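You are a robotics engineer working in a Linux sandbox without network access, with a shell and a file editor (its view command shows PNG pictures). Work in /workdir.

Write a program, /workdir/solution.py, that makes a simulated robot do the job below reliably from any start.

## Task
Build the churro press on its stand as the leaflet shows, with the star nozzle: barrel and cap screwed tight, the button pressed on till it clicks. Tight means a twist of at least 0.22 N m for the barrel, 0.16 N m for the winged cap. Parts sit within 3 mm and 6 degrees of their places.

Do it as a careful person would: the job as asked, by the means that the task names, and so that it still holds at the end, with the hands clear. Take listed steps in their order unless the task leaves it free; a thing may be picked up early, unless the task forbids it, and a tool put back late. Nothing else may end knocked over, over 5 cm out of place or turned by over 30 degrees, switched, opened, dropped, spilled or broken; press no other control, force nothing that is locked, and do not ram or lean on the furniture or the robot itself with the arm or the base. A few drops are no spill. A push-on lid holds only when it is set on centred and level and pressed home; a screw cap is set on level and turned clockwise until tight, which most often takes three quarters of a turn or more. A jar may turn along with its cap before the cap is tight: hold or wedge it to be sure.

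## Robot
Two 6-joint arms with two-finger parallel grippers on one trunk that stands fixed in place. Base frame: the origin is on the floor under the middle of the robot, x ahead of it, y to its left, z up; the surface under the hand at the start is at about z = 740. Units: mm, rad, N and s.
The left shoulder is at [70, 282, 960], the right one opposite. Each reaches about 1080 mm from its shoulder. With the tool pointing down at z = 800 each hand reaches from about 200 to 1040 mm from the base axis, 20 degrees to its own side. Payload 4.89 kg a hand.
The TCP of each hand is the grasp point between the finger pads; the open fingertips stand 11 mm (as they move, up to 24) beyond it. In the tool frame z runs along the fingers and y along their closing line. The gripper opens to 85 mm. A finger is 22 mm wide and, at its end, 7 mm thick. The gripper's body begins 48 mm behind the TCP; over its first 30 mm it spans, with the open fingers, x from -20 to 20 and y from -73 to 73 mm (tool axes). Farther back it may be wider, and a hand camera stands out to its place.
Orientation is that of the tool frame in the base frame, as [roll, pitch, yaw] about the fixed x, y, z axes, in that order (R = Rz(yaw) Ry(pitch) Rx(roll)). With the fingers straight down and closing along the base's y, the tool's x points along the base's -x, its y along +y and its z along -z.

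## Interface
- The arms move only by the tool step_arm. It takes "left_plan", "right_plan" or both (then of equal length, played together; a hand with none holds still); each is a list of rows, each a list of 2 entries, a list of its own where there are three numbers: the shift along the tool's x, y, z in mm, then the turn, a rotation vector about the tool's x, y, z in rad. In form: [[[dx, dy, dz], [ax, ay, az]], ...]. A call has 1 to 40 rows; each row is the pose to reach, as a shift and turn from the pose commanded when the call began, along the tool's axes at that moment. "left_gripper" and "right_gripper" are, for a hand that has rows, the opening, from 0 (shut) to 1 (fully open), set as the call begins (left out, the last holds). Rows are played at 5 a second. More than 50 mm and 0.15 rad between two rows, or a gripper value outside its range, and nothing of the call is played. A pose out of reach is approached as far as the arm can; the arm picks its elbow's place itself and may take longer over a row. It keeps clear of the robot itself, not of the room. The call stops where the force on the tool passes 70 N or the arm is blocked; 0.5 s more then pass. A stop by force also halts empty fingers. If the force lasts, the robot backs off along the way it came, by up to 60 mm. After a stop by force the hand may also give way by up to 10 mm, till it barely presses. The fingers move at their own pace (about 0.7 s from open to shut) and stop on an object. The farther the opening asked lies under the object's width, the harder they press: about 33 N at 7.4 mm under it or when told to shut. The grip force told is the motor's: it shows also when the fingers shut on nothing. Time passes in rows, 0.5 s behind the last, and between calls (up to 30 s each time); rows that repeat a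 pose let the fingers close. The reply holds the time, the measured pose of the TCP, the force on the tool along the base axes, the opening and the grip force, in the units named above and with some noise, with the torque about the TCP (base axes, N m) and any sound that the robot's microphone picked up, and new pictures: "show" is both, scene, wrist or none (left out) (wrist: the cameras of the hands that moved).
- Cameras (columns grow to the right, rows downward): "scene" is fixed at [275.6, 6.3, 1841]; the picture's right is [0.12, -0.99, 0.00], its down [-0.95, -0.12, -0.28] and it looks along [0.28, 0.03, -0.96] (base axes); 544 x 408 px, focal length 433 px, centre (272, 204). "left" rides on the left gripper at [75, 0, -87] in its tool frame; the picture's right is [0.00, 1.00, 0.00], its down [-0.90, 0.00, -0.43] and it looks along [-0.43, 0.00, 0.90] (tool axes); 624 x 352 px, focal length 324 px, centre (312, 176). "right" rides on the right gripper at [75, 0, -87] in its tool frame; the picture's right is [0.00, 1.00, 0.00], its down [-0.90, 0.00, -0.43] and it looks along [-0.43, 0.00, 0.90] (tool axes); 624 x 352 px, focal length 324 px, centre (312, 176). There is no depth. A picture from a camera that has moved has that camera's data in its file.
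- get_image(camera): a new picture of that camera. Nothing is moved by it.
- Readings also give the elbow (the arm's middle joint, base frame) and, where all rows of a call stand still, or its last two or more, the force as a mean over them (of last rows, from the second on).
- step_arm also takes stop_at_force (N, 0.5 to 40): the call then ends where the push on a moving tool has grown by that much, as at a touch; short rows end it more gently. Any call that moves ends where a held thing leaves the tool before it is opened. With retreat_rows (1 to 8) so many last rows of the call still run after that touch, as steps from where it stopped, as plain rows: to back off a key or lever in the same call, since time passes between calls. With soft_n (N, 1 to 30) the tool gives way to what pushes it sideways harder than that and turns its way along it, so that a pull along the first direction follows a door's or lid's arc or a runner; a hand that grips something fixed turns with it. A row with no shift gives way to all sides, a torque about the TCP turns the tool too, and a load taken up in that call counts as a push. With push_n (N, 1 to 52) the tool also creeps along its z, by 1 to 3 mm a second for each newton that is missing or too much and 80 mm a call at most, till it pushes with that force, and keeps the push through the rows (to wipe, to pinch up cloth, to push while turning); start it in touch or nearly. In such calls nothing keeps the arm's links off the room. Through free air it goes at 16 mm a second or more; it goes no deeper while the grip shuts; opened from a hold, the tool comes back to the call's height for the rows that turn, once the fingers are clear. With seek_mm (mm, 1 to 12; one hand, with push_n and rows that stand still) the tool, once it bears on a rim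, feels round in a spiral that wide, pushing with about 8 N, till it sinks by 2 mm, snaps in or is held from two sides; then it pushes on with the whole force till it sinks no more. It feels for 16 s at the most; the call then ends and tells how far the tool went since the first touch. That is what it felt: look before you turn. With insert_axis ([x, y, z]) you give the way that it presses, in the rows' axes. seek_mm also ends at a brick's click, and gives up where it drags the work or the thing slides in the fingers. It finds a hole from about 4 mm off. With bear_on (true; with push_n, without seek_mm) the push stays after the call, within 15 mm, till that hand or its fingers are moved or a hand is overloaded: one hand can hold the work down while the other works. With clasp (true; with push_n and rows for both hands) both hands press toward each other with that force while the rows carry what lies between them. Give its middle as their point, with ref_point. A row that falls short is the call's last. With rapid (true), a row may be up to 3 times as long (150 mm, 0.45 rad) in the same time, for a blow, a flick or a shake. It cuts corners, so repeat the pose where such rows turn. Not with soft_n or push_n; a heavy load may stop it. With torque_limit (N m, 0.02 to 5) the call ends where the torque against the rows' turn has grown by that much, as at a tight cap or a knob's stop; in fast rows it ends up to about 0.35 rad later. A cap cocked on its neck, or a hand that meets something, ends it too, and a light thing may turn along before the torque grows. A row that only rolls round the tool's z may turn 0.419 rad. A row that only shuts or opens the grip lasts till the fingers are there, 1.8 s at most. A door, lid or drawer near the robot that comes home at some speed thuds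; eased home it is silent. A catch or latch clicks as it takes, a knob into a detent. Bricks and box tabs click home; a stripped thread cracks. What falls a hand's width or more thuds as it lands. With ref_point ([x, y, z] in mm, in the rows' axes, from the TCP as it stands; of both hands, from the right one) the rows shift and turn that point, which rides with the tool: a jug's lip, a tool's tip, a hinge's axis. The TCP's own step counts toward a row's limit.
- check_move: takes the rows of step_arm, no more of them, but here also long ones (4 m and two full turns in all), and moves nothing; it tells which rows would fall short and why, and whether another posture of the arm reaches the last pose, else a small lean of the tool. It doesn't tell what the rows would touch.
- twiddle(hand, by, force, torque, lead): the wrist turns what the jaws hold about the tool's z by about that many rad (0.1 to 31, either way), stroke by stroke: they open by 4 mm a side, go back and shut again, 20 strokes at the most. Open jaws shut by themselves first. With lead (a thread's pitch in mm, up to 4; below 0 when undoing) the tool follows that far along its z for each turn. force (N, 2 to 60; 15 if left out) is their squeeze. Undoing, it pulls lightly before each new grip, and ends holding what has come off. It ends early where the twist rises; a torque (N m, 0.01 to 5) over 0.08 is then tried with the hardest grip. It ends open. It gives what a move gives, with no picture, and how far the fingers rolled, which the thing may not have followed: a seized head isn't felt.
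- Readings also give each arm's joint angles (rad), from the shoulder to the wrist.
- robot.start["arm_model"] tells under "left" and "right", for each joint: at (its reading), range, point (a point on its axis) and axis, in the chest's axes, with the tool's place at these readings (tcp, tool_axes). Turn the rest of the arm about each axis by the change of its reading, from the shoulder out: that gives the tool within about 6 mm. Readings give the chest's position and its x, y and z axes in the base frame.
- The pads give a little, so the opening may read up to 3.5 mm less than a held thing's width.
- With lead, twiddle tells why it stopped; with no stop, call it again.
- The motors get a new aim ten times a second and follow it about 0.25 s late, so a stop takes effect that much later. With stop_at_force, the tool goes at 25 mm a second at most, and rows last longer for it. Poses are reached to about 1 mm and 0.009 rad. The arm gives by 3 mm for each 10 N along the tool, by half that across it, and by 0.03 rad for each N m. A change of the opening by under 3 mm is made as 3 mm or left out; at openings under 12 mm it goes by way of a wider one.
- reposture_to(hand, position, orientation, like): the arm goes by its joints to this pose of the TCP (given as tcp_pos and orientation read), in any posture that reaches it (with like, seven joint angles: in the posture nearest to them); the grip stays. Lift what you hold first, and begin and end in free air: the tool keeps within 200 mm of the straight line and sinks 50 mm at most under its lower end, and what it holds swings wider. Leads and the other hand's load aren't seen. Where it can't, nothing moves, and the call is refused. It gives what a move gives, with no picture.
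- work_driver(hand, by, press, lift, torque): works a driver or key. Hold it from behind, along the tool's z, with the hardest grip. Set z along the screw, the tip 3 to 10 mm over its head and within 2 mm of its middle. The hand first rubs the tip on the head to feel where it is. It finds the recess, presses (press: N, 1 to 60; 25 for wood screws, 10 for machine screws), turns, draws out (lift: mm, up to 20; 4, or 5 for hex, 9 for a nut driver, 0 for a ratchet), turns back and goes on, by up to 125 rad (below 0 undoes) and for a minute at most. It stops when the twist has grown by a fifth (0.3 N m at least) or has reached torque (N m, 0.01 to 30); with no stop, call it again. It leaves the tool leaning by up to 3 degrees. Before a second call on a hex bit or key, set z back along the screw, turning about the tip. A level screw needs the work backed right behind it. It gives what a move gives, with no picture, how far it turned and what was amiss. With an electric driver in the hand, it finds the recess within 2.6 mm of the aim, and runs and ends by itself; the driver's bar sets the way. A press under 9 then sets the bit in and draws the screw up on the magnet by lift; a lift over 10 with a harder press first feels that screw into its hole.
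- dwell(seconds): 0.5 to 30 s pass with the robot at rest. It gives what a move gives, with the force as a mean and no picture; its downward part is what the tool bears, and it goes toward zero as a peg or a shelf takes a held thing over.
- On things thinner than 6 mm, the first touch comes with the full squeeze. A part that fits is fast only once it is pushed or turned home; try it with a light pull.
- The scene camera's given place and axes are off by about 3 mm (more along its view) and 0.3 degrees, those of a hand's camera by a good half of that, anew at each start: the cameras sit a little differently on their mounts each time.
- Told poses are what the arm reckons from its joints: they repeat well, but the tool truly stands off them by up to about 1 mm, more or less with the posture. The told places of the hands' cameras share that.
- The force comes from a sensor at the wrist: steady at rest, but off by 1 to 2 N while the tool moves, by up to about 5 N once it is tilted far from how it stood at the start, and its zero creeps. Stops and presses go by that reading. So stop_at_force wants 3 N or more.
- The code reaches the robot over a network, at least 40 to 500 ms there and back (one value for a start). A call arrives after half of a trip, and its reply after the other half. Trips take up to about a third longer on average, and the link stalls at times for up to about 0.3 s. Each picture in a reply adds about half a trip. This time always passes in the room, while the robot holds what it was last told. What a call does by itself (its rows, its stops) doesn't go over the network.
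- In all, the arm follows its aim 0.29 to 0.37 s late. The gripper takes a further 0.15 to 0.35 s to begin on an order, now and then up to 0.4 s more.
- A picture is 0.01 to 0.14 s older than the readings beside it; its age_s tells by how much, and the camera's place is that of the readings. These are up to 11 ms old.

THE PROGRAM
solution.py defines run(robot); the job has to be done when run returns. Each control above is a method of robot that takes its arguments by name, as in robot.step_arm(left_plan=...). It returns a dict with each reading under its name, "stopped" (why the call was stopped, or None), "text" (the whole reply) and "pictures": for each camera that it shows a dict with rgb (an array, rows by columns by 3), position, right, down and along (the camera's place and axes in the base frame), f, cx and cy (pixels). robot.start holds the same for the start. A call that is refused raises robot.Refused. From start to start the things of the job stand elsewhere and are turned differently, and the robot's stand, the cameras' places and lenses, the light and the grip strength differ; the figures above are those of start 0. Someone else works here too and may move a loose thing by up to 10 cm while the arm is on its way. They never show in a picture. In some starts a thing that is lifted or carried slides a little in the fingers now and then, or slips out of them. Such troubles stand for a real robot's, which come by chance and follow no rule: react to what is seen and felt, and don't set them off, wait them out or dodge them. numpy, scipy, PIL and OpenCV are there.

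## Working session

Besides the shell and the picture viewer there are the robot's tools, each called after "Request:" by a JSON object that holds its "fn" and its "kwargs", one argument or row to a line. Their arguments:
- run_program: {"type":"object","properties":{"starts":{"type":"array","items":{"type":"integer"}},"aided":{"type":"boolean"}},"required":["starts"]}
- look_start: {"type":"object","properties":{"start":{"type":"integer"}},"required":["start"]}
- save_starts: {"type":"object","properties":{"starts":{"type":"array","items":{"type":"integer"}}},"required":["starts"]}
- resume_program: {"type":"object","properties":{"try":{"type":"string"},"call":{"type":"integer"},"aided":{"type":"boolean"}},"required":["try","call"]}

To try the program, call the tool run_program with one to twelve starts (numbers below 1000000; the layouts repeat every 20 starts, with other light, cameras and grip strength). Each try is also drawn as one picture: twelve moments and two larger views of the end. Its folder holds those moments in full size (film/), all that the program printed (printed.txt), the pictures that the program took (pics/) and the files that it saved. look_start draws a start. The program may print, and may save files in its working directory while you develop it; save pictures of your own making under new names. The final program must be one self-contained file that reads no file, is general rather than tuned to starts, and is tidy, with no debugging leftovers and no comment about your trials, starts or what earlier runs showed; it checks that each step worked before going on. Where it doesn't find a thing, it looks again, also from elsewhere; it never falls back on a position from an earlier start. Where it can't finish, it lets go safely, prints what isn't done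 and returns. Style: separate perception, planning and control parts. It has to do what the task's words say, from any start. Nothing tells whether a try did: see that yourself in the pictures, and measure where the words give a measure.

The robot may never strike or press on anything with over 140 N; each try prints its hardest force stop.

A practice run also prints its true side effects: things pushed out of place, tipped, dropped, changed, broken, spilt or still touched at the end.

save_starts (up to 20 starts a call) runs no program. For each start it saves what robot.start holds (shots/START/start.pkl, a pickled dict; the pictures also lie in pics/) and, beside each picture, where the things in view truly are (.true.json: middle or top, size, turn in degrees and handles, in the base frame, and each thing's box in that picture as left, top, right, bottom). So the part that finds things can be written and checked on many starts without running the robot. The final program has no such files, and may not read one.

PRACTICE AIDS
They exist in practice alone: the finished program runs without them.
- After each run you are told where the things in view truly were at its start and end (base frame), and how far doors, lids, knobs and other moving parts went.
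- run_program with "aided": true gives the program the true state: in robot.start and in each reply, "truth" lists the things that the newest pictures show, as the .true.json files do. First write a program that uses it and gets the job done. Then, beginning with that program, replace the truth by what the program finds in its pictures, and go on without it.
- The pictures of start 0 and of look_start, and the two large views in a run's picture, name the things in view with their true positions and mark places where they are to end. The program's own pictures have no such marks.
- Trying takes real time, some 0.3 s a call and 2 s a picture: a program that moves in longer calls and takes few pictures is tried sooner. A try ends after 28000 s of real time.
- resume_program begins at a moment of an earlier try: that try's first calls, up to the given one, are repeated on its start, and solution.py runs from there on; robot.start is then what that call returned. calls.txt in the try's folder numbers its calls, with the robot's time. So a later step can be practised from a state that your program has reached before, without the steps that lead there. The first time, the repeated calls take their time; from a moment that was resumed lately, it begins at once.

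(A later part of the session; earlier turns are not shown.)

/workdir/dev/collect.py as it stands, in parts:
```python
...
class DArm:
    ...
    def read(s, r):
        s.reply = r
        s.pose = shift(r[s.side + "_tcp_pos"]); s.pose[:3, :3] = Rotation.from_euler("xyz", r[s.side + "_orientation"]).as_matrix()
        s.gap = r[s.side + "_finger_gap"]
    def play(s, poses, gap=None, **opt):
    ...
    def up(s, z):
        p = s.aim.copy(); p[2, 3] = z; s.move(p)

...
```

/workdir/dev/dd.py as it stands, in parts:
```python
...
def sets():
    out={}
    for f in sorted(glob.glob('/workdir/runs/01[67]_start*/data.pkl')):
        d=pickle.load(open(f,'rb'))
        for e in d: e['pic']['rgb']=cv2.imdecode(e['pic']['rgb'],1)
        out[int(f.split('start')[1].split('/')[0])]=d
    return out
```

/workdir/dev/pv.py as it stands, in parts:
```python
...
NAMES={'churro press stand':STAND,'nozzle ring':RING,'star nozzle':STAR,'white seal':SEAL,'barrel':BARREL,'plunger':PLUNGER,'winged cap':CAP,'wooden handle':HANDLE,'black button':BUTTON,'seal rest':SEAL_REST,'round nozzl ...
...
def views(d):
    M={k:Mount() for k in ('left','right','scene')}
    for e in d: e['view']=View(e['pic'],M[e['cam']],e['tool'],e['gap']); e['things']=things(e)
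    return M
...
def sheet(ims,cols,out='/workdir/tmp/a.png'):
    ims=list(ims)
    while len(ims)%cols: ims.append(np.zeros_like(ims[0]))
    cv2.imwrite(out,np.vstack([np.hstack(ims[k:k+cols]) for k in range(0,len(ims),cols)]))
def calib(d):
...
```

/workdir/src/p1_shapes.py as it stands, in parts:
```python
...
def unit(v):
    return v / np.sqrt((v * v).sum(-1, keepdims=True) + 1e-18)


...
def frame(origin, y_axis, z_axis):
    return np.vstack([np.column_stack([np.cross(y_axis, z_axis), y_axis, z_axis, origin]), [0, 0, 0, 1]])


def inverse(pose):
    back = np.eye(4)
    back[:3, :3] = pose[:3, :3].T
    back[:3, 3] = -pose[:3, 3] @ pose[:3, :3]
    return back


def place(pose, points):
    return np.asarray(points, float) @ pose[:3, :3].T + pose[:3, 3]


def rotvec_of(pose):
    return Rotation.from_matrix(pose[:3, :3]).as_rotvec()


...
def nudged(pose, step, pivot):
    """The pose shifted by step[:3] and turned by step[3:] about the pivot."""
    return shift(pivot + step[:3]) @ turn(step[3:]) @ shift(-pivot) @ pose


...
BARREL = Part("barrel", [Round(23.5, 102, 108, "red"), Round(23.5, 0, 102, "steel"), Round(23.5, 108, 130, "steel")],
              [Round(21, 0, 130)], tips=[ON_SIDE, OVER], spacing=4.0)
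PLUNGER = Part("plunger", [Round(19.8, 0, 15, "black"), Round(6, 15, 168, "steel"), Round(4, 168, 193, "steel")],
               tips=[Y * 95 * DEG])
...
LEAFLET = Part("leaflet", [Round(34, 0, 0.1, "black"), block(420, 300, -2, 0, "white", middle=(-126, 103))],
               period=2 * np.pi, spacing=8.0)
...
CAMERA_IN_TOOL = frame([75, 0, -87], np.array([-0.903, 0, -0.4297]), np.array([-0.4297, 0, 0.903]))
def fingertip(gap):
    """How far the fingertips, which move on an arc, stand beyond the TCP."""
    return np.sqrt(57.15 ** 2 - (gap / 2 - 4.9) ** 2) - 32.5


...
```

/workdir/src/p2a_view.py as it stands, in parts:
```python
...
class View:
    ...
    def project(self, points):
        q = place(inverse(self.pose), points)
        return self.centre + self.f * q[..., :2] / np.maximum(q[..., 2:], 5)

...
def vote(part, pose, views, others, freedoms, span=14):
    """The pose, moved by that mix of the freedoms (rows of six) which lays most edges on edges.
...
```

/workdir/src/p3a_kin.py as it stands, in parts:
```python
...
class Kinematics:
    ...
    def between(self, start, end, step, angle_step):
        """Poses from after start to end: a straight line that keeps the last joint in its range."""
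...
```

```bash
cd /workdir && cat src/p2b_find.py src/p3a_kin.py dev/collect.py
```

```text
RESTING = (30, 30, 1.0, 0.005, 0.005, 1.0)
PROPPED = (30, 30, 8.0, 0.25, 0.25, 1.0)
JITTER = (1.0, 1.0, 0.5, 0.005, 0.005, 0.02)


def paint_match(part, pose, view, shown):
    """The share of the shown skin that has its proper colour, each colour counting alike."""
    pixels, colours = view.project(place(pose, part.skin[shown])), part.skin_colours[shown]
    return np.mean([view.at(view.masks[c], pixels[colours == c]).mean() for c in set(colours)] or [0])


def agreement(part, pose, view, others=()):
    """How well one view bears out a pose, from 0 to about 0.7, and how much of the part it shows."""
    facing = ~part.hides(part.skin, place(inverse(pose), view.eye))
    shown = facing & view.shows(place(pose, part.skin), others)
    share = shown.sum() / max(facing.sum(), 1)
    trace = Trace(part, pose, view, others) if share > 0.15 else None
    if trace is None or len(trace.points) <= 5:
        return 0.0, 0.0
    return trace.match(pose, 1.2)[3].mean() * min(1.0, 0.15 + 1.1 * paint_match(part, pose, view, shown)), share


def joint_agreement(part, pose, views, others):
    """The agreement over several views, each of which may be slightly off."""
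    total = weight = 0.0
    for view in views:
        own = fit(part, pose, [view], JITTER, others, (3, 1.5)) if len(views) > 1 else pose
        score, share = agreement(part, own, view, others)
        total, weight = total + score * share ** 2, weight + share ** 2
    return total / (weight + 0.2)


def patches(part, view, others, table):
    """Outlines of the patches on a plain ground that have the colour and about the size of the part."""
    colour, size = part.solids[0].colour, np.ptp(part.key_corners, axis=0).max()
    free = view.clear.copy()
    for other, pose in others:
        for solid in other.solids:
            if solid.colour == colour or other is LEAFLET:
                view.blot(free, place(pose, solid.corners), 2)
    mask = free * view.masks["bright" if colour == "white" else colour]
    cleanings = (cv2.MORPH_CLOSE, cv2.MORPH_OPEN) if part in (PLUNGER, BUTTON) else (cv2.MORPH_CLOSE,)
    masks = [cv2.morphologyEx(mask, cleaning, np.ones((3, 3))) for cleaning in cleanings]
    for contour in (c for m in masks for c in cv2.findContours(m, cv2.RETR_EXTERNAL, cv2.CHAIN_APPROX_NONE)[0]):
        middle, sides, _ = cv2.minAreaRect(contour)
        spot = view.on_level(np.array(middle), table)
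        length = max(sides) * place(inverse(view.pose), spot)[2] / view.f
        if len(contour) > 10 and on_table(spot) and 0.4 * size < length < 1.5 * size + 25:
            rim = contour[:, 0] + 6 * unit(contour[:, 0] - np.array(middle))
            if view.at(view.masks["plain"], rim).mean() > 0.3 or any(
                    other is STAND and np.linalg.norm(pose[:3, 3] - spot) < 100 for other, pose in others):
                yield cv2.convexHull(contour.astype(np.float32))


def on_table(point):
    return 150 < point[0] < 1300 and abs(point[1]) < 750


def suggestions(part, view, patch, others, table):
    """Resting poses in which the part would look like the patch, each with a rough score."""
    key, pixel = part.solids[0].corners.mean(0), np.array(cv2.minAreaRect(patch)[0])
    spot, area = view.on_level(pixel, table), cv2.contourArea(patch)
    levels = [table] + [table + SEAT[RING] for other, pose in others
                        if other is STAND and np.linalg.norm(pose[:3, 3] - spot) < STAND.radius + 20]
    for rest, level in product(part.rests, levels):
        period = part.period if abs(rest[2, 2]) > 0.99 else 2 * np.pi
        count = max(1, int(np.ceil(period * min(part.radius, 200) / 14)))
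        ranked = []
        for yaw in np.arange(count) * period / count:
            pose = upright(Z * level, yaw) @ rest
            seen = place(pose, key)
            pose[:3, 3] += view.on_level(pixel, seen[2]) - seen
            corners = part.key_corners
            if part is BARREL:
                corners = corners[~part.hides(corners, place(inverse(pose), view.eye))]
            if len(corners) < 3 or (part is LEAFLET and pose[0, 2] > -0.5):
                continue
            hull = view.hull(place(pose, corners))
            own, miss = cv2.contourArea(hull), pixel - cv2.minAreaRect(hull)[0]
            if not 0.25 * own < area < 2.5 * own:
                continue
            pose[:3, 3] += view.on_level(pixel + miss, seen[2]) - view.on_level(pixel, seen[2])
            hull += miss.astype(np.float32)
            common = cv2.intersectConvexConvex(hull, patch)[0]
            shown = view.at(view.clear, view.project(place(pose, part.skin))) > 0
            ranked.append((common / (own + area - common) * paint_match(part, pose, view, shown), pose))
        yield from sorted(ranked, key=lambda pair: -pair[0])[:1 if count < 12 else 4]


def alike(part, a, b, distance=6.0):
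    """Whether two poses of a part are about the same."""
    twist = abs(wrap(yaw_of(inverse(a) @ b), part.period)) if part.period else 0.0
    return (np.linalg.norm(place(a, part.middle) - place(b, part.middle)) < distance
            and a[:3, 2] @ b[:3, 2] > np.cos(10 * DEG) and twist < 10 * DEG)


def settle(part, pose, views, others, slack=RESTING):
    """The fit of a part that lies about as the pose says."""
    turning = 0.15 * (part.period > 0 or abs(pose[2, 2]) < 0.9)
    freedoms = np.diag([15, 15, 0, 0, 0, turning])[[0, 1, 5]]
    return fit(part, vote(part, pose, views, others, freedoms), views, slack, others)


def search(part, views, others, table, guesses=(), tries=12):
    """The pose of a part that the views bear out best, and its agreement."""
    leads = [(score, pose, view) for view in views for patch in patches(part, view, others, table)
             for score, pose in suggestions(part, view, patch, others, table) if score > 0.25]
    poses, tried = [settle(part, guess, views, others) for guess in guesses], []
    for _, pose, view in sorted(leads, key=lambda lead: -lead[0]):
        if len(tried) < tries and not any(alike(part, pose, p) for p in tried):
            tried.append(pose)
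            pose = settle(part, pose, [view], others)
            if agreement(part, pose, view, others)[0] > 0.15 and not any(alike(part, pose, p, 2) for p in poses):
                poses.append(fit(part, pose, views, RESTING, others, (4, 3, 2, 1.5)) if len(views) > 1 else pose)
    scored = [(joint_agreement(part, pose, views, others), pose) for pose in poses]
    return max(scored, key=lambda pair: pair[0], default=(0.0, None))[::-1], scored


# ======================================================================================
# Planning: reach, clearance, paths and grasps
# ======================================================================================

class Kinematics:
    """Closed-form model of one arm in its working posture: elbow up, wrist pointing outward."""
    TWIST_LIMIT = 168 * DEG
    STRETCH_MARGIN = 10.0

    def __init__(self, model, chest):
        point, axis = np.array(model["point"]) + chest, np.array(model["axis"])

        def span(a, b):
            return np.linalg.norm(np.cross(point[b] - point[a], axis[1]))

        self.base = point[0]
        self.upper, self.fore = span(1, 3), span(3, 4)
        self.side_offset = (point[6] - point[0]) @ axis[1]
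        self.wrist_offset = abs((point[6] - point[5]) @ axis[5])
        self.tool_length = abs((np.array(model["tcp"]) + chest - point[5]) @ axis[6])

    def wrist(self, position, approach):
        """The wrist's middle, the normal of the arm's plane and the wrist's outward axis."""
        middle = position - self.tool_length * approach
        out = middle - self.base
        radius = np.maximum(np.hypot(out[..., 0], out[..., 1]), abs(self.side_offset) + 1)
        azimuth = np.arctan2(out[..., 1], out[..., 0]) - np.arcsin(self.side_offset / radius)
        normal = np.stack([-np.sin(azimuth), np.cos(azimuth), np.zeros_like(azimuth)], -1)
        return middle, normal, unit(np.cross(approach, normal))

    def twist(self, poses):
        """Angle of the last joint, anticlockwise from behind the tool; 0 with the camera inward."""
        _, _, outward = self.wrist(poses[..., :3, 3], poses[..., :3, 2])
        return np.arctan2((outward * poses[..., :3, 1]).sum(-1) * -1, -(outward * poses[..., :3, 0]).sum(-1))

    def pose(self, position, approach, twist):
        _, _, outward = self.wrist(position, approach)
        ahead = np.cos(twist) * outward + np.sin(twist) * np.cross(outward, approach)
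        return frame(position, np.cross(ahead, approach), approach)

    def joints(self, poses):
        """Places of the elbow and the three wrist joints, and whether each pose is in reach."""
        approach = poses[:, :3, 2]
        third, normal, outward = self.wrist(poses[:, :3, 3], approach)
        second = third - self.wrist_offset * outward
        first = second - self.side_offset * normal
        stretch = np.linalg.norm(first - self.base, axis=1)
        along = unit(first - self.base)
        foot = (self.upper ** 2 - self.fore ** 2 + stretch ** 2) / (2 * stretch)
        rise = np.sqrt(np.maximum(self.upper ** 2 - foot ** 2, 0))
        elbow = self.base + along * foot[:, None] + np.cross(along, normal) * rise[:, None]
        ahead = (np.cross(normal, Z) * (first - self.base)).sum(1)
        reached = ((stretch < self.upper + self.fore - self.STRETCH_MARGIN) & (ahead > 120)
                   & (np.abs((approach * normal).sum(1)) < 0.92) & (np.abs(self.twist(poses)) < self.TWIST_LIMIT))
        return (elbow, first, second, third), reached

    def reaches(self, *poses):
        return self.joints(np.array(poses))[1].all()

    def between(self, start, end, step, angle_step):
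        """Poses from after start to end: a straight line that keeps the last joint in its range."""
        twists = self.twist(start), self.twist(end)
        swing = np.arccos(np.clip(start[:3, 2] @ end[:3, 2], -1, 1))
        count = int(np.ceil(max(np.linalg.norm(end[:3, 3] - start[:3, 3]) / step, swing / angle_step, 1e-6)))
        while True:
            poses = [self.pose(start[:3, 3] * (1 - s) + end[:3, 3] * s, unit(start[:3, 2] * (1 - s) + end[:3, 2] * s),
                               twists[0] * (1 - s) + twists[1] * s) for s in np.arange(count + 1) / count]
            cosine = min((np.trace(a[:3, :3].T @ b[:3, :3]) - 1) / 2 for a, b in zip(poses, poses[1:]))
            excess = np.arccos(np.clip(cosine, -1, 1)) / angle_step
            if excess <= 1:
                return poses[1:]
            count = int(count * excess) + 1

import pickle
class DArm:
    def __init__(s, robot, side):
        s.robot, s.side = robot, side
        s.kin = Kinematics(robot.start["arm_model"][side], np.array(robot.start["chest position"]))
        s.read(robot.start); s.aim = s.pose
    def read(s, r):
        s.reply = r
        s.pose = shift(r[s.side + "_tcp_pos"]); s.pose[:3, :3] = Rotation.from_euler("xyz", r[s.side + "_orientation"]).as_matrix()
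        s.gap = r[s.side + "_finger_gap"]
    def play(s, poses, gap=None, **opt):
        for k in range(0, len(poses), 20):
            chunk = poses[k:k + 20]
            rel = [inverse(s.aim) @ p for p in chunk]
            a = {s.side + "_plan": [[r[:3, 3].tolist(), rotvec_of(r).tolist()] for r in rel]}
            if gap is not None: a[s.side + "_gripper"] = gap / 85
            r = s.robot.step_arm(**a, **opt); s.read(r)
            if r["stopped"]:
                s.aim = s.pose; print("stop", r["stopped"]); return r["stopped"]
            lag = np.r_[chunk[-1][:3, 3] - s.pose[:3, 3], rotvec_of(chunk[-1] @ inverse(s.pose))]
            s.aim = nudged(s.pose, np.clip(lag, [-.6] * 3 + [-.005] * 3, [.6] * 3 + [.005] * 3), s.pose[:3, 3])
    def move(s, pose, step=45, hold=0, **kw):
        p = s.kin.between(s.aim, pose, step, 0.14)
        return s.play(p + [p[-1]] * hold, **kw)
    def up(s, z):
        p = s.aim.copy(); p[2, 3] = z; s.move(p)

def down(x, y, z, heading):
    return frame([x, y, z], np.array([-np.sin(heading), np.cos(heading), 0]), -Z)

def run(robot):
    data = []
    def snap(arm, tag):
        r = robot.get_image(camera=arm.side if arm else "scene")
        cam = arm.side if arm else "scene"
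        pic = dict(r["pictures"][cam]); pic["rgb"] = cv2.imencode(".png", pic["rgb"])[1]
        data.append(dict(tag=tag, cam=cam, pic=pic, tool=arm.pose if arm else None, gap=arm.gap if arm else None, truth=r["truth"],
                         keys=list(r.keys())))
        return {t["name"]: t for t in r["truth"]}
    arms = {s: DArm(robot, s) for s in ("left", "right")}
    sign = {"left": 1, "right": -1}
    T = {}
    def park(a): a.up(1100); a.move(down(330, 400 * sign[a.side], 1100, 0))
    for a in arms.values(): park(a)
    T.update(snap(None, "scene"))
    for a in arms.values():
        g = sign[a.side]
        for x, y, h in ((380, 230, 0), (640, 230, 0), (650, 430, -90)):
            a.move(down(x, y * g + 25, 1100, h * g * DEG), hold=1); T.update(snap(a, "survey"))
        park(a)
    for a in arms.values():
        mine = [n for n, t in T.items() if n not in ("seal rest", "round nozzle", "square nozzle") and "leaflet" not in n and
                ((t["centre"][1] > 0) == (a.side == "left") or n == "churro press stand")]
        for n in mine:
            t = T[n]; c = np.array(t["centre"]); z = t["foot_top_z"][1] + 50
            twists = (-120, 0, 120) if n in ("churro press stand", "nozzle ring") else (0,)
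            if not a.kin.reaches(a.kin.pose(np.array([c[0], c[1], 1010]), -Z, 0)): continue
            P = T.get("plunger")
            if P and n != "plunger" and np.hypot(*(np.array(P["centre"]) - c)[:2]) < 135: z = 975
            if c[0] > 800 and c[1] > 0: twists = (0,)
            for k, tw in enumerate(twists):
                if k == 0: a.move(a.kin.pose(np.array([c[0], c[1], 1010]), -Z, tw * DEG))
                a.move(a.kin.pose(np.array([c[0], c[1], z]), -Z, tw * DEG), hold=1)
                T.update(snap(a, "close " + n))
            a.up(1010)
        park(a)
    pickle.dump(data, open("data.pkl", "wb"))
    print(len(data), data[1]["keys"], list(data[1]["pic"].keys()))
```

```bash
cd /workdir && cat dev/pv.py dev/dd.py dev/tsearch.py lib0.py mont.py last.sh; ls runs runs/016* | head -80
```

```text
import sys,time; sys.path.insert(0,'/workdir/dev')
from dd import *
import glob,os
for f in sorted(glob.glob('/workdir/src/p[12]*.py')): exec(compile(open(f).read(),f,'exec'))
NAMES={'churro press stand':STAND,'nozzle ring':RING,'star nozzle':STAR,'white seal':SEAL,'barrel':BARREL,'plunger':PLUNGER,'winged cap':CAP,'wooden handle':HANDLE,'black button':BUTTON,'seal rest':SEAL_REST,'round nozzle':ROUND_NOZZLE,'square nozzle':SQUARE_NOZZLE,'leaflet':LEAFLET}
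def tpose(t):
    part=NAMES[t['name']]; c=np.array(t['centre']); y=t['yaw']*DEG
    if part is LEAFLET: return leaflet_pose(c,y)
    if part is SEAL_REST: y+=np.pi/2
    if part is BARREL and t['tilt']>45:
        return shift([c[0],c[1],763.5])@turn(Z*y)@turn(Y*np.pi/2)@shift(-Z*65)
    return upright([c[0],c[1],t['foot_top_z'][0]],y)
def leaflet_pose(c,y): return upright([c[0],c[1],740],y)@shift([126,-73.5,0])@LEAFLET.rests[0]
def things(e): return {NAMES[t['name']]:tpose(t) for t in e['truth']}
def views(d):
    M={k:Mount() for k in ('left','right','scene')}
    for e in d: e['view']=View(e['pic'],M[e['cam']],e['tool'],e['gap']); e['things']=things(e)
    return M
def draw(view,items,centre=None,size=200,zoom=3,gain=130,others=()):
    im=np.clip(view.colour*gain,0,255).astype(np.uint8)[:,:,::-1].copy(); im[view.clear==0,0]=120
    c=view.project(centre) if centre is not None else view.centre
    h=size if isinstance(size,tuple) else (size,size)
    o=c-np.array(h)/2
    A=np.array([[zoom,0,-o[0]*zoom],[0,zoom,-o[1]*zoom]],float)
    out=cv2.warpAffine(im,A,(int(h[0]*zoom),int(h[1]*zoom)),flags=cv2.INTER_CUBIC)
    for part,pose in items:
        t=Trace(part,pose,view,[o_ for o_ in list(items)+list(others) if o_[0] is not part])
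        if len(t.points)<3: continue
        pts,sl,off,w=t.match(pose,1.0)
        for p,ww in zip(view.project(pts),w):
            cv2.circle(out,tuple(np.round((p-o)*zoom*16).astype(int)),int(16*(1.2 if zoom>1.5 else 0.6)),(0,255,0) if ww>0.25 else (255,0,255),-1,cv2.LINE_AA,4)
    return out[::-1,::-1].copy()
def sheet(ims,cols,out='/workdir/tmp/a.png'):
    ims=list(ims)
    while len(ims)%cols: ims.append(np.zeros_like(ims[0]))
    cv2.imwrite(out,np.vstack([np.hstack(ims[k:k+cols]) for k in range(0,len(ims),cols)]))
def calib(d):
    M=views(d)
    for cam in ('left','right'):
        for nm in ('nozzle ring','churro press stand'):
            es=[e for e in d if e['cam']==cam and e['tag']=='close '+nm]
            if len(es)<3: continue
            part=NAMES[nm]; T=es[0]['things'][part]
            oth=[(p,q) for p,q in es[0]['things'].items() if p is not part and p is not LEAFLET]
            for k in range(2): T=fit(part,T,[e['view'] for e in es],[20,20,.1,.003,.003,1],oth,reaches=(8,8,6,4,2.5,1.5,1,1,1,1),mount=M[cam])
            M[cam].done=nm; break
    return M
def rest_slack(part): return [20,20,.7,.005,.005,1]
import pickle,glob,cv2,numpy as np,sys
np.set_printoptions(precision=2,suppress=True,linewidth=170)
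def sets():
    out={}
    for f in sorted(glob.glob('/workdir/runs/01[67]_start*/data.pkl')):
        d=pickle.load(open(f,'rb'))
        for e in d: e['pic']['rgb']=cv2.imdecode(e['pic']['rgb'],1)
        out[int(f.split('start')[1].split('/')[0])]=d
    return out
exec(open('/workdir/dev/pv.py').read())
S=sets()
ORDER=[LEAFLET,STAND,STAR,ROUND_NOZZLE,SQUARE_NOZZLE,CAP,RING,HANDLE,BARREL,PLUNGER,BUTTON,SEAL]
import sys
for s,d in list(S.items())[int(sys.argv[1])::2]:
    views(d); T={}
    for e in d[::-1]: T.update(e['things'])
    vs=[e['view'] for e in d if e['tag'] in('survey',)]; known=[]; out=[]; t00=time.time()
    def err(P,Q): return np.linalg.norm(place(P,part.middle)-place(Q,part.middle))+30*np.linalg.norm(P[:3,2]-Q[:3,2])
    for part in ORDER:
        t0=time.time(); (P,sc),allsc=search(part,vs,known,740)
        if P is None or sc<.14: out.append(f'{part.name[:6]} NONE'); continue
        false=max([x for x,p in allsc if err(p,T[part])>10],default=0)
        out.append(f"{part.name[:3]} {sc:.2f}/{false:.2f}"+(f" ERR{err(P,T[part]):.0f}" if err(P,T[part])>7 else '')); known.append((part,P))
    print(s,' | '.join(out).replace('0.','.'),'%.0fs'%(time.time()-t00),flush=True)
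    calib(d); out=[]; t00=time.time(); seen=set()
    for e in d:
        if not e['tag'].startswith('close'): continue
        part=NAMES[e['tag'][6:]]
        if part in seen: continue
        seen.add(part); Q=e['things'][part]
        (P,sc),allsc=search(part,[e['view']],[k for k in known if k[0] is not part],740,[k[1] for k in known if k[0] is part],tries=8)
        if P is None: out.append(f'{part.name[:6]} NONE'); continue
        false=max([x for x,p in allsc if err(p,Q)>6],default=0)
        out.append(f"{part.name[:3]} {sc:.2f}/{false:.2f}"+(f" ERR{err(P,Q):.0f}" if err(P,Q)>4 else ''))
    print('   close',' | '.join(out).replace('0.','.'),'%.0fs'%(time.time()-t00),flush=True)
import numpy as np, cv2, pickle
from scipy.spatial.transform import Rotation as Rot
np.set_printoptions(precision=2,suppress=True,linewidth=160)
def rpy(o): return Rot.from_euler('xyz',o).as_matrix()
def rz(a): return Rot.from_rotvec([0,0,a]).as_matrix()
def rv(v): return Rot.from_rotvec(v).as_matrix()
DOWN=np.diag([-1.,1.,-1.])
STD=('t','left_','right_','chest','left joints','right joints')
def extra(o): return ' | '.join(l for l in o['text'].split('\n') if not (l.startswith(STD[1:]) or l.startswith('t:')))
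class Arm:
    def __init__(s,robot,side,st):
        s.r=robot; s.side=side; s.st=st; s.sync()
    def sync(s): s.cp,s.cR=s.p,s.R
    @property
    def p(s): return np.array(s.st['last'][s.side+'_tcp_pos'],float)
    @property
    def R(s): return rpy(s.st['last'][s.side+'_orientation'])
    def get(s,k): return s.st['last'].get(s.side+'_'+k)
    def log(s,o,tag,p=None,R=None):
        s.st['last']=o; s.st['n']=s.st.get('n',0)+1
        e='' if p is None else f" e{(s.p-p).round(1)}"
        f=s.get('mean force') or s.get('wrist_force')
        x=extra(o).replace('the force on the tool changed by as much as was asked','F').replace("; the commanded pose now lies on the row's line, as far along as the tool got",'')
        yaw=np.degrees(np.arctan2(-s.R[1,0],-s.R[0,0]))
        if tag: print(f"{s.st['n']} {s.side[0]} {tag} {s.p} y{yaw:.0f}{e} F{np.array(f).round(1)} Mz{s.get('wrist_torque')[2]} g{s.get('finger_gap')}/{s.get('grasp_force')} {x}")
        return o
    def rows(s,p,R,step=45,astep=0.13,hold=0):
        d=s.cR.T@(np.array(p)-s.cp); w=Rot.from_matrix(s.cR.T@R).as_rotvec()
        n=max(1,int(np.ceil(max(np.linalg.norm(d)/step,np.linalg.norm(w)/astep))))
        return [[(d*k/n).tolist(),(w*k/n).tolist()] for k in list(range(1,n+1))+[n]*hold]
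    def go(s,p,R=None,grip=None,step=45,astep=0.13,hold=0,tag='',**kw):
        R=s.cR if R is None else R; p=np.array(p,float)
        a={s.side+'_plan':s.rows(p,R,step,astep,hold)}
        if grip is not None: a[s.side+'_gripper']=float(np.clip(grip/85,0,1))
        o=s.r.step_arm(**a,**kw); s.log(o,tag or ('stop' if o['stopped'] else ''),p,R)
        if o['stopped'] or 'push_n' in kw: s.sync()
        else:
            s.cp=s.p+np.clip(p-s.p,-0.6,0.6); s.cR=rv(np.clip(Rot.from_matrix(R@s.R.T).as_rotvec(),-.005,.005))@s.R
        return o
    def raw(s,rows,grip=None,tag='raw',**kw):
        a={s.side+'_plan':rows}
        if grip is not None: a[s.side+'_gripper']=float(np.clip(grip/85,0,1))
        return s.log(s.r.step_arm(**a,**kw),tag)
    def grip(s,g,n=3,**kw): return s.raw([[[0,0,0],[0,0,0]]]*n,g,tag='grip',**kw)
    def push(s,f,n=5,**kw):
        o=s.raw([[[0,0,0],[0,0,0]]]*n,tag='push',push_n=f,**kw); s.sync(); return o
    def fine(s,p,R=None,n=2,**kw):
        R=s.cR if R is None else R
        for i in range(n):
            o=s.go(p,R,**kw)
            if np.abs(s.p-p).max()<0.6: break
        return o
    def down(s,d,f=4,step=2,**kw):
        return s.go(s.cp-[0,0,d],step=step,hold=0,stop_at_force=f,tag='touch',**kw)
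    def up(s,z,**kw): return s.go([s.cp[0],s.cp[1],z],**kw)
    def over(s,xy,z,R,safe=990,**kw):
        if s.cp[2]<safe-1: s.up(safe)
        s.go([xy[0],xy[1],safe],R,**kw); return s.fine([xy[0],xy[1],z],R)
    def tw(s,**kw):
        o=s.log(s.r.twiddle(hand=s.side,**kw),'twiddle'); s.sync(); return o
def truth(robot,names=None):
    o=robot.get_image(camera='scene')
    T={t['name']:t for t in o['truth']}
    if names: show(o,names)
    return T
def show(o,names):
    for t in o['truth']:
        if any(n in t['name'] for n in names): print('   ',t['name'],t['centre'],t['yaw'],t['tilt'],t['foot_top_z'],{k:v for k,v in t.items() if k not in('name','centre','yaw','tilt','foot_top_z','size')})
def camR(along,right):
    a=np.array(along,float);a/=np.linalg.norm(a);r=np.array(right,float);r-=a*(a@r);r/=np.linalg.norm(r);d=np.cross(a,r)
    C=np.array([[0,1,0],[-0.903,0,-0.4297],[-0.4297,0,0.903]]).T
    return Rot.from_matrix(np.column_stack([r,d,a])@C.T).as_matrix()
CAM=np.array([75,0,-87.])
def ext(g): return 11+np.sqrt(57.15**2-(g/2-4.9)**2)-43.5
def yawR(deg): return rz(np.radians(deg))@DOWN
def wrap(a,m): return (a+m/2)%m-m/2
def see(A,name):
    o=A.r.get_image(camera=A.side)
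    for t in o['truth']:
        if t['name']==name: return t
    return truth(A.r)[name]
def approach(A,name,z,safe=990):
    t=truth(A.r).get(name) or A.st['T'][name]
    for i in range(3):
        c=t['centre']; A.over(c,z,A.cR,safe=safe); t=see(A,name)
        if np.hypot(c[0]-t['centre'][0],c[1]-t['centre'][1])<3: break
    return t
import sys,cv2,numpy as np
# usage: mont.py out cols scale rot files...
out,cols,sc,rot=sys.argv[1],int(sys.argv[2]),float(sys.argv[3]),int(sys.argv[4])
ims=[]
for f in sys.argv[5:]:
    im=cv2.imread(f)
    if rot: im=im[::-1,::-1].copy()
    im=cv2.resize(im,None,fx=sc,fy=sc,interpolation=cv2.INTER_CUBIC if sc>=1 else cv2.INTER_AREA)
    cv2.putText(im,f.split('/')[-1][:-4],(5,15),0,0.5,(0,255,255),1)
    ims.append(im)
h=max(i.shape[0] for i in ims);w=max(i.shape[1] for i in ims)
ims=[cv2.copyMakeBorder(i,0,h-i.shape[0],0,w-i.shape[1],0) for i in ims]
while len(ims)%cols: ims.append(np.zeros_like(ims[0]))
cv2.imwrite(out,np.vstack([np.hstack(ims[k:k+cols]) for k in range(0,len(ims),cols)]))
#!/bin/bash
# montage of the last run's pictures: last.sh cam cols scale
D=$(ls -d runs/* | tail -1); F=$(ls $D/pics/*_$1.png | grep -v /000_); echo $D $(echo $F | wc -w); python3 mont.py tmp/a.png $2 $3 1 $F
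runs:
002_start2
003_start2
004_start2
005_start2
006_start2
007_start2
008_start2
009_start2
010_start2
011_start2
012_start2
013_start2
014_start2
015_start0
016_start0
016_start1
017_start23
017_start24
017_start26
017_start28
017_start29
017_start31
017_start32
017_start33
017_start34
017_start36
017_start37
017_start39

runs/016_start0:
calls.txt
data.pkl
film
film.png
pics
printed.txt
solution.py

runs/016_start1:
calls.txt
data.pkl
film
film.png
pics
printed.txt
solution.py
```

View /workdir/start0/pics/000_scene.png

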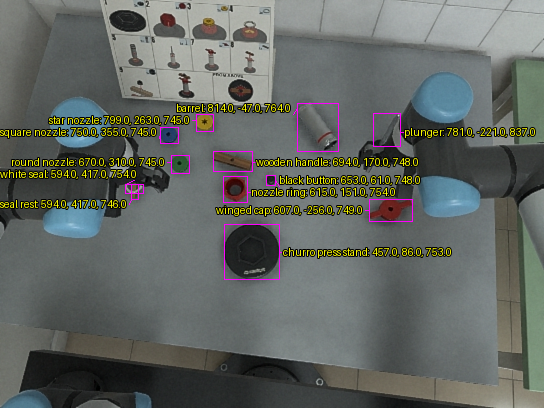

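```bash
cd /workdir && cat > dev/settle.py <<'EOF'

def run(robot):
    np.set_printoptions(precision=2, suppress=True, linewidth=170)
    a = DArm(robot, "left")
    def cam(p):
        down, along = unit(np.array(p["down"])), unit(np.array(p["along"]))
        return frame(p["position"], unit(down - along * (down @ along)), along)
    def rel(tool, p):
        m = inverse(tool) @ cam(p)
        return np.r_[m[:3, 3], 1000 * rotvec_of(inverse(CAMERA_IN_TOOL) @ m)]
    print("start", rel(a.pose, robot.start["pictures"]["left"]), {k: v for k, v in robot.start["pictures"]["left"].items() if k != "rgb"})
    a.up(1100)
    k = 0
    for hold in (0, 1, 2, 3, 4):
        for goal in (down(400, 300, 1100, 0), down(650, 200, 1050, 1.0)):
            p = a.kin.between(a.aim, goal, 45, 0.14)
            a.play(p + [p[-1]] * hold, show="wrist")
            r = a.reply; P0 = a.pose
            e0 = np.r_[P0[:3, 3] - goal[:3, 3], 1000 * rotvec_of(P0 @ inverse(goal))]
            c0 = rel(P0, r["pictures"]["left"])
            age = r["pictures"]["left"].get("age_s")
            r2 = robot.get_image(camera="left")
            a.read(robot.dwell(seconds=0.5)); P1 = a.pose
            e1 = np.r_[P1[:3, 3] - goal[:3, 3], 1000 * rotvec_of(P1 @ inverse(goal))]
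            print(hold, "e0", e0, "e1", e1, "\n   cam", c0, rel(P1, r2["pictures"]["left"]), age)
            lag = np.r_[goal[:3, 3] - P1[:3, 3], rotvec_of(goal @ inverse(P1))]
            a.aim = nudged(P1, np.clip(lag, [-.6] * 3 + [-.005] * 3, [.6] * 3 + [.005] * 3), P1[:3, 3])
    print(r["text"])
EOF
sed -n '1,/^def run/p' dev/collect.py | sed '$d' > dev/darm.py
cat src/p1_shapes.py src/p3a_kin.py dev/darm.py dev/settle.py > solution.py
```

```text
(no output)
```

Request:
{"fn": "run_program", "kwargs": {
  "starts": [0],
  "aided": true
}}

```text
start 0: the program ran to its end; ended at 42 s after 31 calls; force stops 0; side effects: none; picture: runs/018_start0/film.png
truly, at the start (base frame, mm): churro press stand middle [457.0, 86.0, 753.0], turned -74.0 degrees; nozzle ring middle [615.0, 151.0, 754.0], turned 43.0 degrees; star nozzle middle [799.0, 263.0, 745.0], turned -174.0 degrees; white seal middle [594.0, 417.0, 754.0], turned -84.0 degrees; plunger middle [781.0, -221.0, 837.0], turned -64.0 degrees; wooden handle middle [694.0, 170.0, 748.0], turned 80.0 degrees; barrel middle [814.0, -47.0, 764.0], turned -142.0 degrees; winged cap middle [607.0, -256.0, 749.0], turned -64.0 degrees; black button middle [653.0, 61.0, 748.0], turned 1.0 degrees; seal rest middle [594.0, 417.0, 746.0], turned -84.0 degrees; round nozzle middle [670.0, 310.0, 745.0], turned -90.0 degrees; square nozzle middle [750.0, 355.0, 745.0], turned -90.0 degrees
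truly, at the end (base frame, mm): churro press stand middle [457.0, 86.0, 753.0], turned -74.0 degrees; nozzle ring middle [615.0, 151.0, 754.0], turned 43.0 degrees; star nozzle middle [799.0, 263.0, 745.0], turned -174.0 degrees; white seal middle [594.0, 417.0, 754.0], turned -84.0 degrees; plunger middle [781.0, -221.0, 837.0], turned -64.0 degrees; wooden handle middle [694.0, 170.0, 748.0], turned 80.0 degrees; barrel middle [814.0, -47.0, 764.0], turned -142.0 degrees; winged cap middle [607.0, -256.0, 749.0], turned -64.0 degrees; black button middle [653.0, 61.0, 748.0], turned 1.0 degrees; round nozzle middle [670.0, 310.0, 745.0], turned -90.0 degrees; square nozzle middle [750.0, 355.0, 745.0], turned -90.0 degrees; seal rest middle [594.0, 417.0, 746.0], turned -84.0 degrees; leaflet middle [954.0, 301.0, 873.0], turned -87.0 degrees
0.4   2.54  0.26  3.59] e1 [ 0.1  -0.4  -0.2   2.51 -3.5   0.59] 
   cam [ 73.58  -0.96 -87.25  -1.22   0.49   1.92] [ 73.46  -1.38 -87.09   0.06   2.71   0.89] 0.074
1 e0 [-0.2  -0.3  -1.    1.59  2.   -1.59] e1 [-0.1  -0.4  -0.9   3.59  2.    0.4 ] 
   cam [ 73.58   0.82 -87.15  -0.56   1.34   0.98] [ 73.67   1.14 -87.25   0.1   -0.72   1.62] 0.083
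1 e0 [ 0.2  -0.3  -0.3  -3.35  4.04  1.59] e1 [-0.2  -0.3   0.1  -3.89  3.2  -0.41] 
   cam [ 73.35  -0.57 -87.14  -0.22   0.05   1.1 ] [ 73.16  -0.92 -86.94  -0.39   0.47  -0.09] 0.094
2 e0 [-0.2  -0.6  -0.6   1.59  2.   -1.59] e1 [-0.2  -0.6  -0.5   1.59  2.   -1.59] 
   cam [ 73.38   1.32 -87.35   0.29   0.44   0.98] [ 73.38   1.32 -87.25   0.42   0.64   0.88] 0.093
2 e0 [-0.1  -0.7   0.2   1.94  3.02  1.59] e1 [-0.1  -0.6  -0.1   1.94  3.02  1.59] 
   cam [ 73.14  -0.78 -87.    -1.29   0.81   1.1 ] [ 73.17  -0.92 -87.1   -1.15   0.62   1.27] 0.082
3 e0 [ 0.4  -0.3  -0.7   1.59  3.   -0.6 ] e1 [ 0.5  -0.3  -0.6   1.59  2.    1.59] 
   cam [ 73.56   0.8  -87.28  -0.09   1.21   0.28] [ 73.57   0.96 -87.25   0.77   0.28   2.16] 0.095
3 e0 [-0.1  -0.7  -0.1   1.66 -2.96 -3.41] e1 [-0.2  -0.7  -0.1   3.34 -4.05 -3.41] 
   cam [ 73.72  -0.84 -87.22  -2.3    0.71   0.55] [ 73.5   -0.92 -87.37  -0.27   0.57   0.55] 0.074
4 e0 [ 0.   -0.1  -0.4   1.59 -0.   -1.59] e1 [ 0.   -0.1  -0.4   1.59 -0.   -1.59] 
   cam [ 73.6    0.72 -87.5    0.     0.75   1.48] [ 73.6    0.72 -87.5    0.     0.75   1.28] 0.103
4 e0 [-0.2   0.1   0.    3.35 -4.04  1.59] e1 [-0.2   0.1  -0.1   3.35 -4.04  1.59] 
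   cam [ 73.28  -0.89 -87.17  -0.52   0.81   0.83] [ 73.34  -0.8  -87.27  -0.55   0.95   0.97] 0.073
t: 40.7
left_tcp_pos: [649.8, 200.1, 1050.0]
left_orientation: [-3.14, 0.005, -2.14]
left_wrist_force: [-0.1, 0.6, 0.0]
left_mean force: [0.32, -0.12, 0.25]
left_wrist_torque: [-0.06, -0.02, 0.01]
left_finger_gap: 85.1
left_grasp_force: 0.1
left_joint angles: [0.143, 0.309, 0.0, 1.449, 1.761, 1.574, 1.147]
left_elbow: [186.9, 395.1, 1365.1]
right_tcp_pos: [613.0, -190.2, 1012.9]
right_orientation: [3.14, 0.0, 3.142]
right_wrist_force: [0.3, 0.4, 0.3]
right_mean force: [0.28, 0.36, 0.35]
right_wrist_torque: [-0.08, 0.03, 0.0]
right_finger_gap: 85.1
right_grasp_force: 0.0
right_joint angles: [0.168, 0.258, 0.0, 1.611, 1.871, 1.569, 0.168]
right_elbow: [166.0, -395.1, 1370.9]
left joints allow a turn about the tool's z of: [4.189, -1.92]
chest position: [-0.0, -0.1, 960.0]
chest axes: [[1.0, 0.0, 0.0], [0.0, 1.0, 0.0], [0.0, 0.0, 1.0]]
```

```bash
cd /workdir && cat runs/018_start0/printed.txt | head -12
```

```text
start [ 73.54   0.71 -86.92   0.     0.18   1.62] {'position': array([ 452.5,  319.4, 1077.7]), 'right': array([ 0.,  1., -0.]), 'down': array([ 0.9 , -0.  ,  0.43]), 'along': array([ 0.43, -0.  , -0.9 ]), 'f': 323.6, 'cx': 312.0, 'cy': 176.0, 'age_s': 0.098}
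0 e0 [-0.6  -0.2  -0.4  -1.59 -7.    0.59] e1 [-0.1  -0.1  -0.3  -1.59 -4.   -0.41] 
   cam [ 73.39   0.81 -87.12   0.78   0.78   1.22] [ 73.75   0.83 -87.2    0.47   0.71   0.32] 0.092
0 e0 [ 0.4  -0.7  -0.4   2.54  0.26  3.59] e1 [ 0.1  -0.4  -0.2   2.51 -3.5   0.59] 
   cam [ 73.58  -0.96 -87.25  -1.22   0.49   1.92] [ 73.46  -1.38 -87.09   0.06   2.71   0.89] 0.074
1 e0 [-0.2  -0.3  -1.    1.59  2.   -1.59] e1 [-0.1  -0.4  -0.9   3.59  2.    0.4 ] 
   cam [ 73.58   0.82 -87.15  -0.56   1.34   0.98] [ 73.67   1.14 -87.25   0.1   -0.72   1.62] 0.083
1 e0 [ 0.2  -0.3  -0.3  -3.35  4.04  1.59] e1 [-0.2  -0.3   0.1  -3.89  3.2  -0.41] 
   cam [ 73.35  -0.57 -87.14  -0.22   0.05   1.1 ] [ 73.16  -0.92 -86.94  -0.39   0.47  -0.09] 0.094
2 e0 [-0.2  -0.6  -0.6   1.59  2.   -1.59] e1 [-0.2  -0.6  -0.5   1.59  2.   -1.59] 
   cam [ 73.38   1.32 -87.35   0.29   0.44   0.98] [ 73.38   1.32 -87.25   0.42   0.64   0.88] 0.093
2 e0 [-0.1  -0.7   0.2   1.94  3.02  1.59] e1 [-0.1  -0.6  -0.1   1.94  3.02  1.59] 
```

```bash
cd /workdir && cat > dev/t1.py <<'EOF'
exec(open('/workdir/dev/pv.py').read())
S=sets()
for s,d in S.items():
    M=calib(d)
    for cam in ('left','right'):
        es=[e for e in d if e['cam']==cam and e['tag'].startswith('close')]
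        D=np.array([e['view'].told[:3,3]-(e['tool']@CAMERA_IN_TOOL)[:3,3] for e in es])
        W=np.array([rotvec_of(e['view'].told@inverse(e['tool']@CAMERA_IN_TOOL)) for e in es])*1000
        errs=[]
        for e in es:
            part=NAMES[e['tag'][6:]]; T=e['things'][part]
            if part in (BARREL,PLUNGER): continue
            oth=[(p,q) for p,q in e['things'].items() if p is not part and p is not LEAFLET]
            P=fit(part,vote(part,T,[e['view']],oth,np.diag([6,6,0,0,0,0])[:2]),[e['view']],[20,20,.1,.003,.003,1],oth)
            errs.append(P[:2,3]-T[:2,3])
        errs=np.array(errs)
        c=M[cam].correction
        print(s,cam,'D',np.median(D,0),D.std(0),'W',np.median(W,0),'err',np.median(errs,0),errs.std(0),'mount',c[:3,3],1000*rotvec_of(c))
np.set_printoptions(precision=6)
print(d[3]['pic']['down'],d[3]['pic']['position'])
EOF
python3 dev/t1.py
```

```text
0 left D [1.57 1.1  0.25] [0.11 0.16 0.14] W [ 0.53  0.42 -1.58] err [2.13 0.35] [0.31 0.22] mount [ 0.04 -0.21  1.68] [-2.2   4.    1.86]
0 right D [ 0.67 -0.96 -0.46] [0.11 0.11 0.13] W [ 0.26  0.63 -1.32] err [ 0.57 -0.09] [0.07 0.03] mount [-0.28 -1.03 -0.68] [-3.63 -0.71 -0.76]
1 left D [-1.08 -1.76  0.33] [0.09 0.21 0.12] W [ 0.74 -0.19  0.49] err [-1.63 -1.54] [0.2  0.24] mount [-0.59 -0.05  0.18] [ 0.87 -3.25 -1.38]
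1 right D [-0.99  0.46 -0.8 ] [0.13 0.15 0.09] W [ 1.21 -0.45  0.67] err [-1.13  1.04] [0.19 0.24] mount [ 0.85  1.29 -6.53] [ 0.12 -0.14 -0.34]
23 left D [0.55 1.32 0.4 ] [0.19 0.14 0.14] W [ 0.03 -0.98 -0.17] err [0.89 1.63] [0.28 0.15] mount [-0.56 -0.2   0.21] [ 1.08 -1.23 -0.67]
23 right D [ 0.69 -0.36 -0.4 ] [0.23 0.09 0.16] W [ 0.88 -1.08 -0.17] err [1.62 0.03] [0.26 0.1 ] mount [ 0.56 -1.19  1.45] [ 0.44 -1.74 -0.97]
24 left D [0.59 1.4  0.2 ] [0.12 0.17 0.16] W [0.31 0.03 0.  ] err [0.73 2.  ] [0.36 0.33] mount [ 0.31 -0.17 -0.94] [0.69 2.28 1.08]
24 right D [ 0.81 -0.28 -0.25] [0.14 0.04 0.1 ] W [ 0.79 -0.08 -0.4 ] err [0.62 0.61] [0. 0.] mount [0. 0. 0.] [0. 0. 0.]
26 left D [-1.7   1.16  0.3 ] [0.13 0.09 0.11] W [-1.03 -0.33 -0.17] err [-1.69  0.6 ] [0.17 0.13] mount [-0.03 -1.53 -0.36] [-1.03  0.59  0.27]
26 right D [ 0.37  1.08 -0.65] [0.16 0.12 0.18] W [-0.67 -0.21 -0.86] err [0.81 0.34] [0.2  0.04] mount [ 0.02  0.82 -3.05] [-0.87 -1.94 -0.64]
28 left D [-2.15 -0.26  0.21] [0.13 0.12 0.14] W [ 1.06 -0.32 -0.22] err [-1.8  -0.45] [0.28 0.49] mount [-0.9   1.05  4.08] [-2.44  0.13  0.2 ]
28 right D [-1.33  1.21 -1.26] [0.6  0.53 0.2 ] W [ 1.05 -1.04  0.45] err [-0.27  1.35] [0.5  0.24] mount [ 0.89  3.68 -3.06] [-2.08 -1.12 -0.76]
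29 left D [1.27 1.74 0.24] [0.08 0.15 0.06] W [-0.51  0.31 -0.45] err [1.2  1.28] [0.23 0.34] mount [-0.33 -1.48 -5.42] [-3.3   0.84  0.43]
29 right D [ 0.91 -0.49 -0.55] [0.14 0.12 0.08] W [-0.31  0.01 -0.49] err [ 1.15 -0.69] [0.32 0.14] mount [0. 0. 0.] [0. 0. 0.]
31 left D [-0.76 -1.2   0.35] [0.19 0.13 0.16] W [ 2.14  0.27 -0.07] err [-0.46 -0.16] [0.45 0.34] mount [0.93 0.13 0.25] [-1.39  0.45  0.05]
31 right D [-1.02  0.26 -0.4 ] [0.1  0.09 0.07] W [2.83 0.05 0.12] err [-2.42 -0.71] [0.47 1.04] mount [0. 0. 0.] [0. 0. 0.]
32 left D [-0.33  1.35  0.15] [0.19 0.15 0.11] W [ 1.34 -0.97 -1.37] err [-0.54  1.92] [0.25 0.3 ] mount [ 0.16 -0.82  3.24] [-0.57  0.98  0.72]
32 right D [ 0.7   0.05 -0.35] [0.16 0.19 0.18] W [ 1.57 -0.72 -0.67] err [0.97 0.37] [0.18 0.1 ] mount [ 0.24  0.62 -2.67] [-3.89 -0.05  0.3 ]
33 left D [ 0.07 -1.94  0.11] [0.25 0.11 0.12] W [-0.2  -2.09  0.41] err [ 0.32 -3.12] [0.14 0.47] mount [-0.92 -1.18 -0.3 ] [ 0.18 -0.76 -0.24]
33 right D [-1.13 -0.27 -0.65] [0.05 0.13 0.07] W [-0.04 -3.01  0.7 ] err [-0.71  1.24] [0.26 0.11] mount [0. 0. 0.] [0. 0. 0.]
34 left D [-0.02  1.8   0.28] [0.12 0.08 0.04] W [-0.53 -2.35  0.5 ] err [2.61 1.41] [0.26 0.13] mount [0. 0. 0.] [0. 0. 0.]
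34 right D [ 0.99 -0.02 -0.36] [0.24 0.15 0.18] W [-0.31 -0.92  0.18] err [0.3  0.58] [0.26 0.27] mount [-1.33 -0.26  1.1 ] [-1.46  0.44  0.84]
36 left D [ 1.36 -0.88  0.25] [0.11 0.16 0.11] W [-0.14  0.83  0.58] err [ 1.38 -0.12] [0.45 0.24] mount [ 0.29 -0.94  1.87] [-2.37 -0.9  -0.52]
36 right D [-0.35 -0.71 -0.32] [0.15 0.13 0.18] W [-0.8   0.36  0.75] err [-0.01 -0.46] [0.15 0.23] mount [ 1.92 -0.52 -2.06] [-0.59 -1.84 -1.26]
37 left D [-1.7   0.49  0.33] [0.24 0.2  0.13] W [-0.63 -1.91  0.22] err [-1.79  0.61] [0.2  0.21] mount [-0.39 -0.91  1.74] [-0.02 -2.13 -0.97]
37 right D [ 0.32  0.98 -0.52] [0.21 0.17 0.14] W [-0.86 -2.29  0.78] err [0.44 0.76] [0.13 0.27] mount [-1.1  -0.88 -0.26] [-1.9   1.81  1.54]
39 left D [0.14 1.99 0.35] [0.1  0.17 0.15] W [-0.31  0.22 -0.55] err [0.05 1.72] [0.31 0.32] mount [-0.76 -0.79  0.62] [1.13 0.84 0.58]
39 right D [ 0.76  0.02 -0.7 ] [0.2  0.25 0.27] W [-0.14 -0.41  0.15] err [0.86 0.47] [0.32 0.19] mount [-0.06  0.48 -1.16] [ 1.47  0.37 -0.06]
[-0.0013 -0.9017  0.4322] [ 650.7  532.2 1187.4]
```

```bash
cd /workdir && cat > dev/t2.py <<'EOF'
exec(open('/workdir/dev/pv.py').read())
S=sets()
ims=[]
for s in (0,28,33):
    d=S[s]; views(d)
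    e=[e for e in d if e['tag']=='survey'][0]
    v=e['view']; v.told=e['tool']@CAMERA_IN_TOOL
    im=e['pic']['rgb'][:,:,::-1]
    row=[]
    for side in (-1,1):
        c=v.project(place(e['tool'],[0,side*50,-5]))
        z=4; h=np.array([150,130]); o=c-h/2
        A=np.array([[z,0,-o[0]*z],[0,z,-o[1]*z]],float)
        out=cv2.warpAffine(im,A,tuple((h*z).tolist()),flags=cv2.INTER_CUBIC)
        out=np.clip((out/255.)**0.6*255,0,255).astype(np.uint8)
        tip=fingertip(85)
        for p in [(x,side*y,zz) for x in (-11,11) for y in (42.5,49) for zz in (tip,tip-37.5)]:
            q=(v.project(place(e['tool'],p))-o)*z
            cv2.circle(out,tuple(np.round(q).astype(int)),2,(0,255,0) if p[0]>0 else (0,0,255),-1)
        ims.append(out)
sheet(ims[:4],2)
EOF
python3 dev/t2.py
```

```text
(no output)
```

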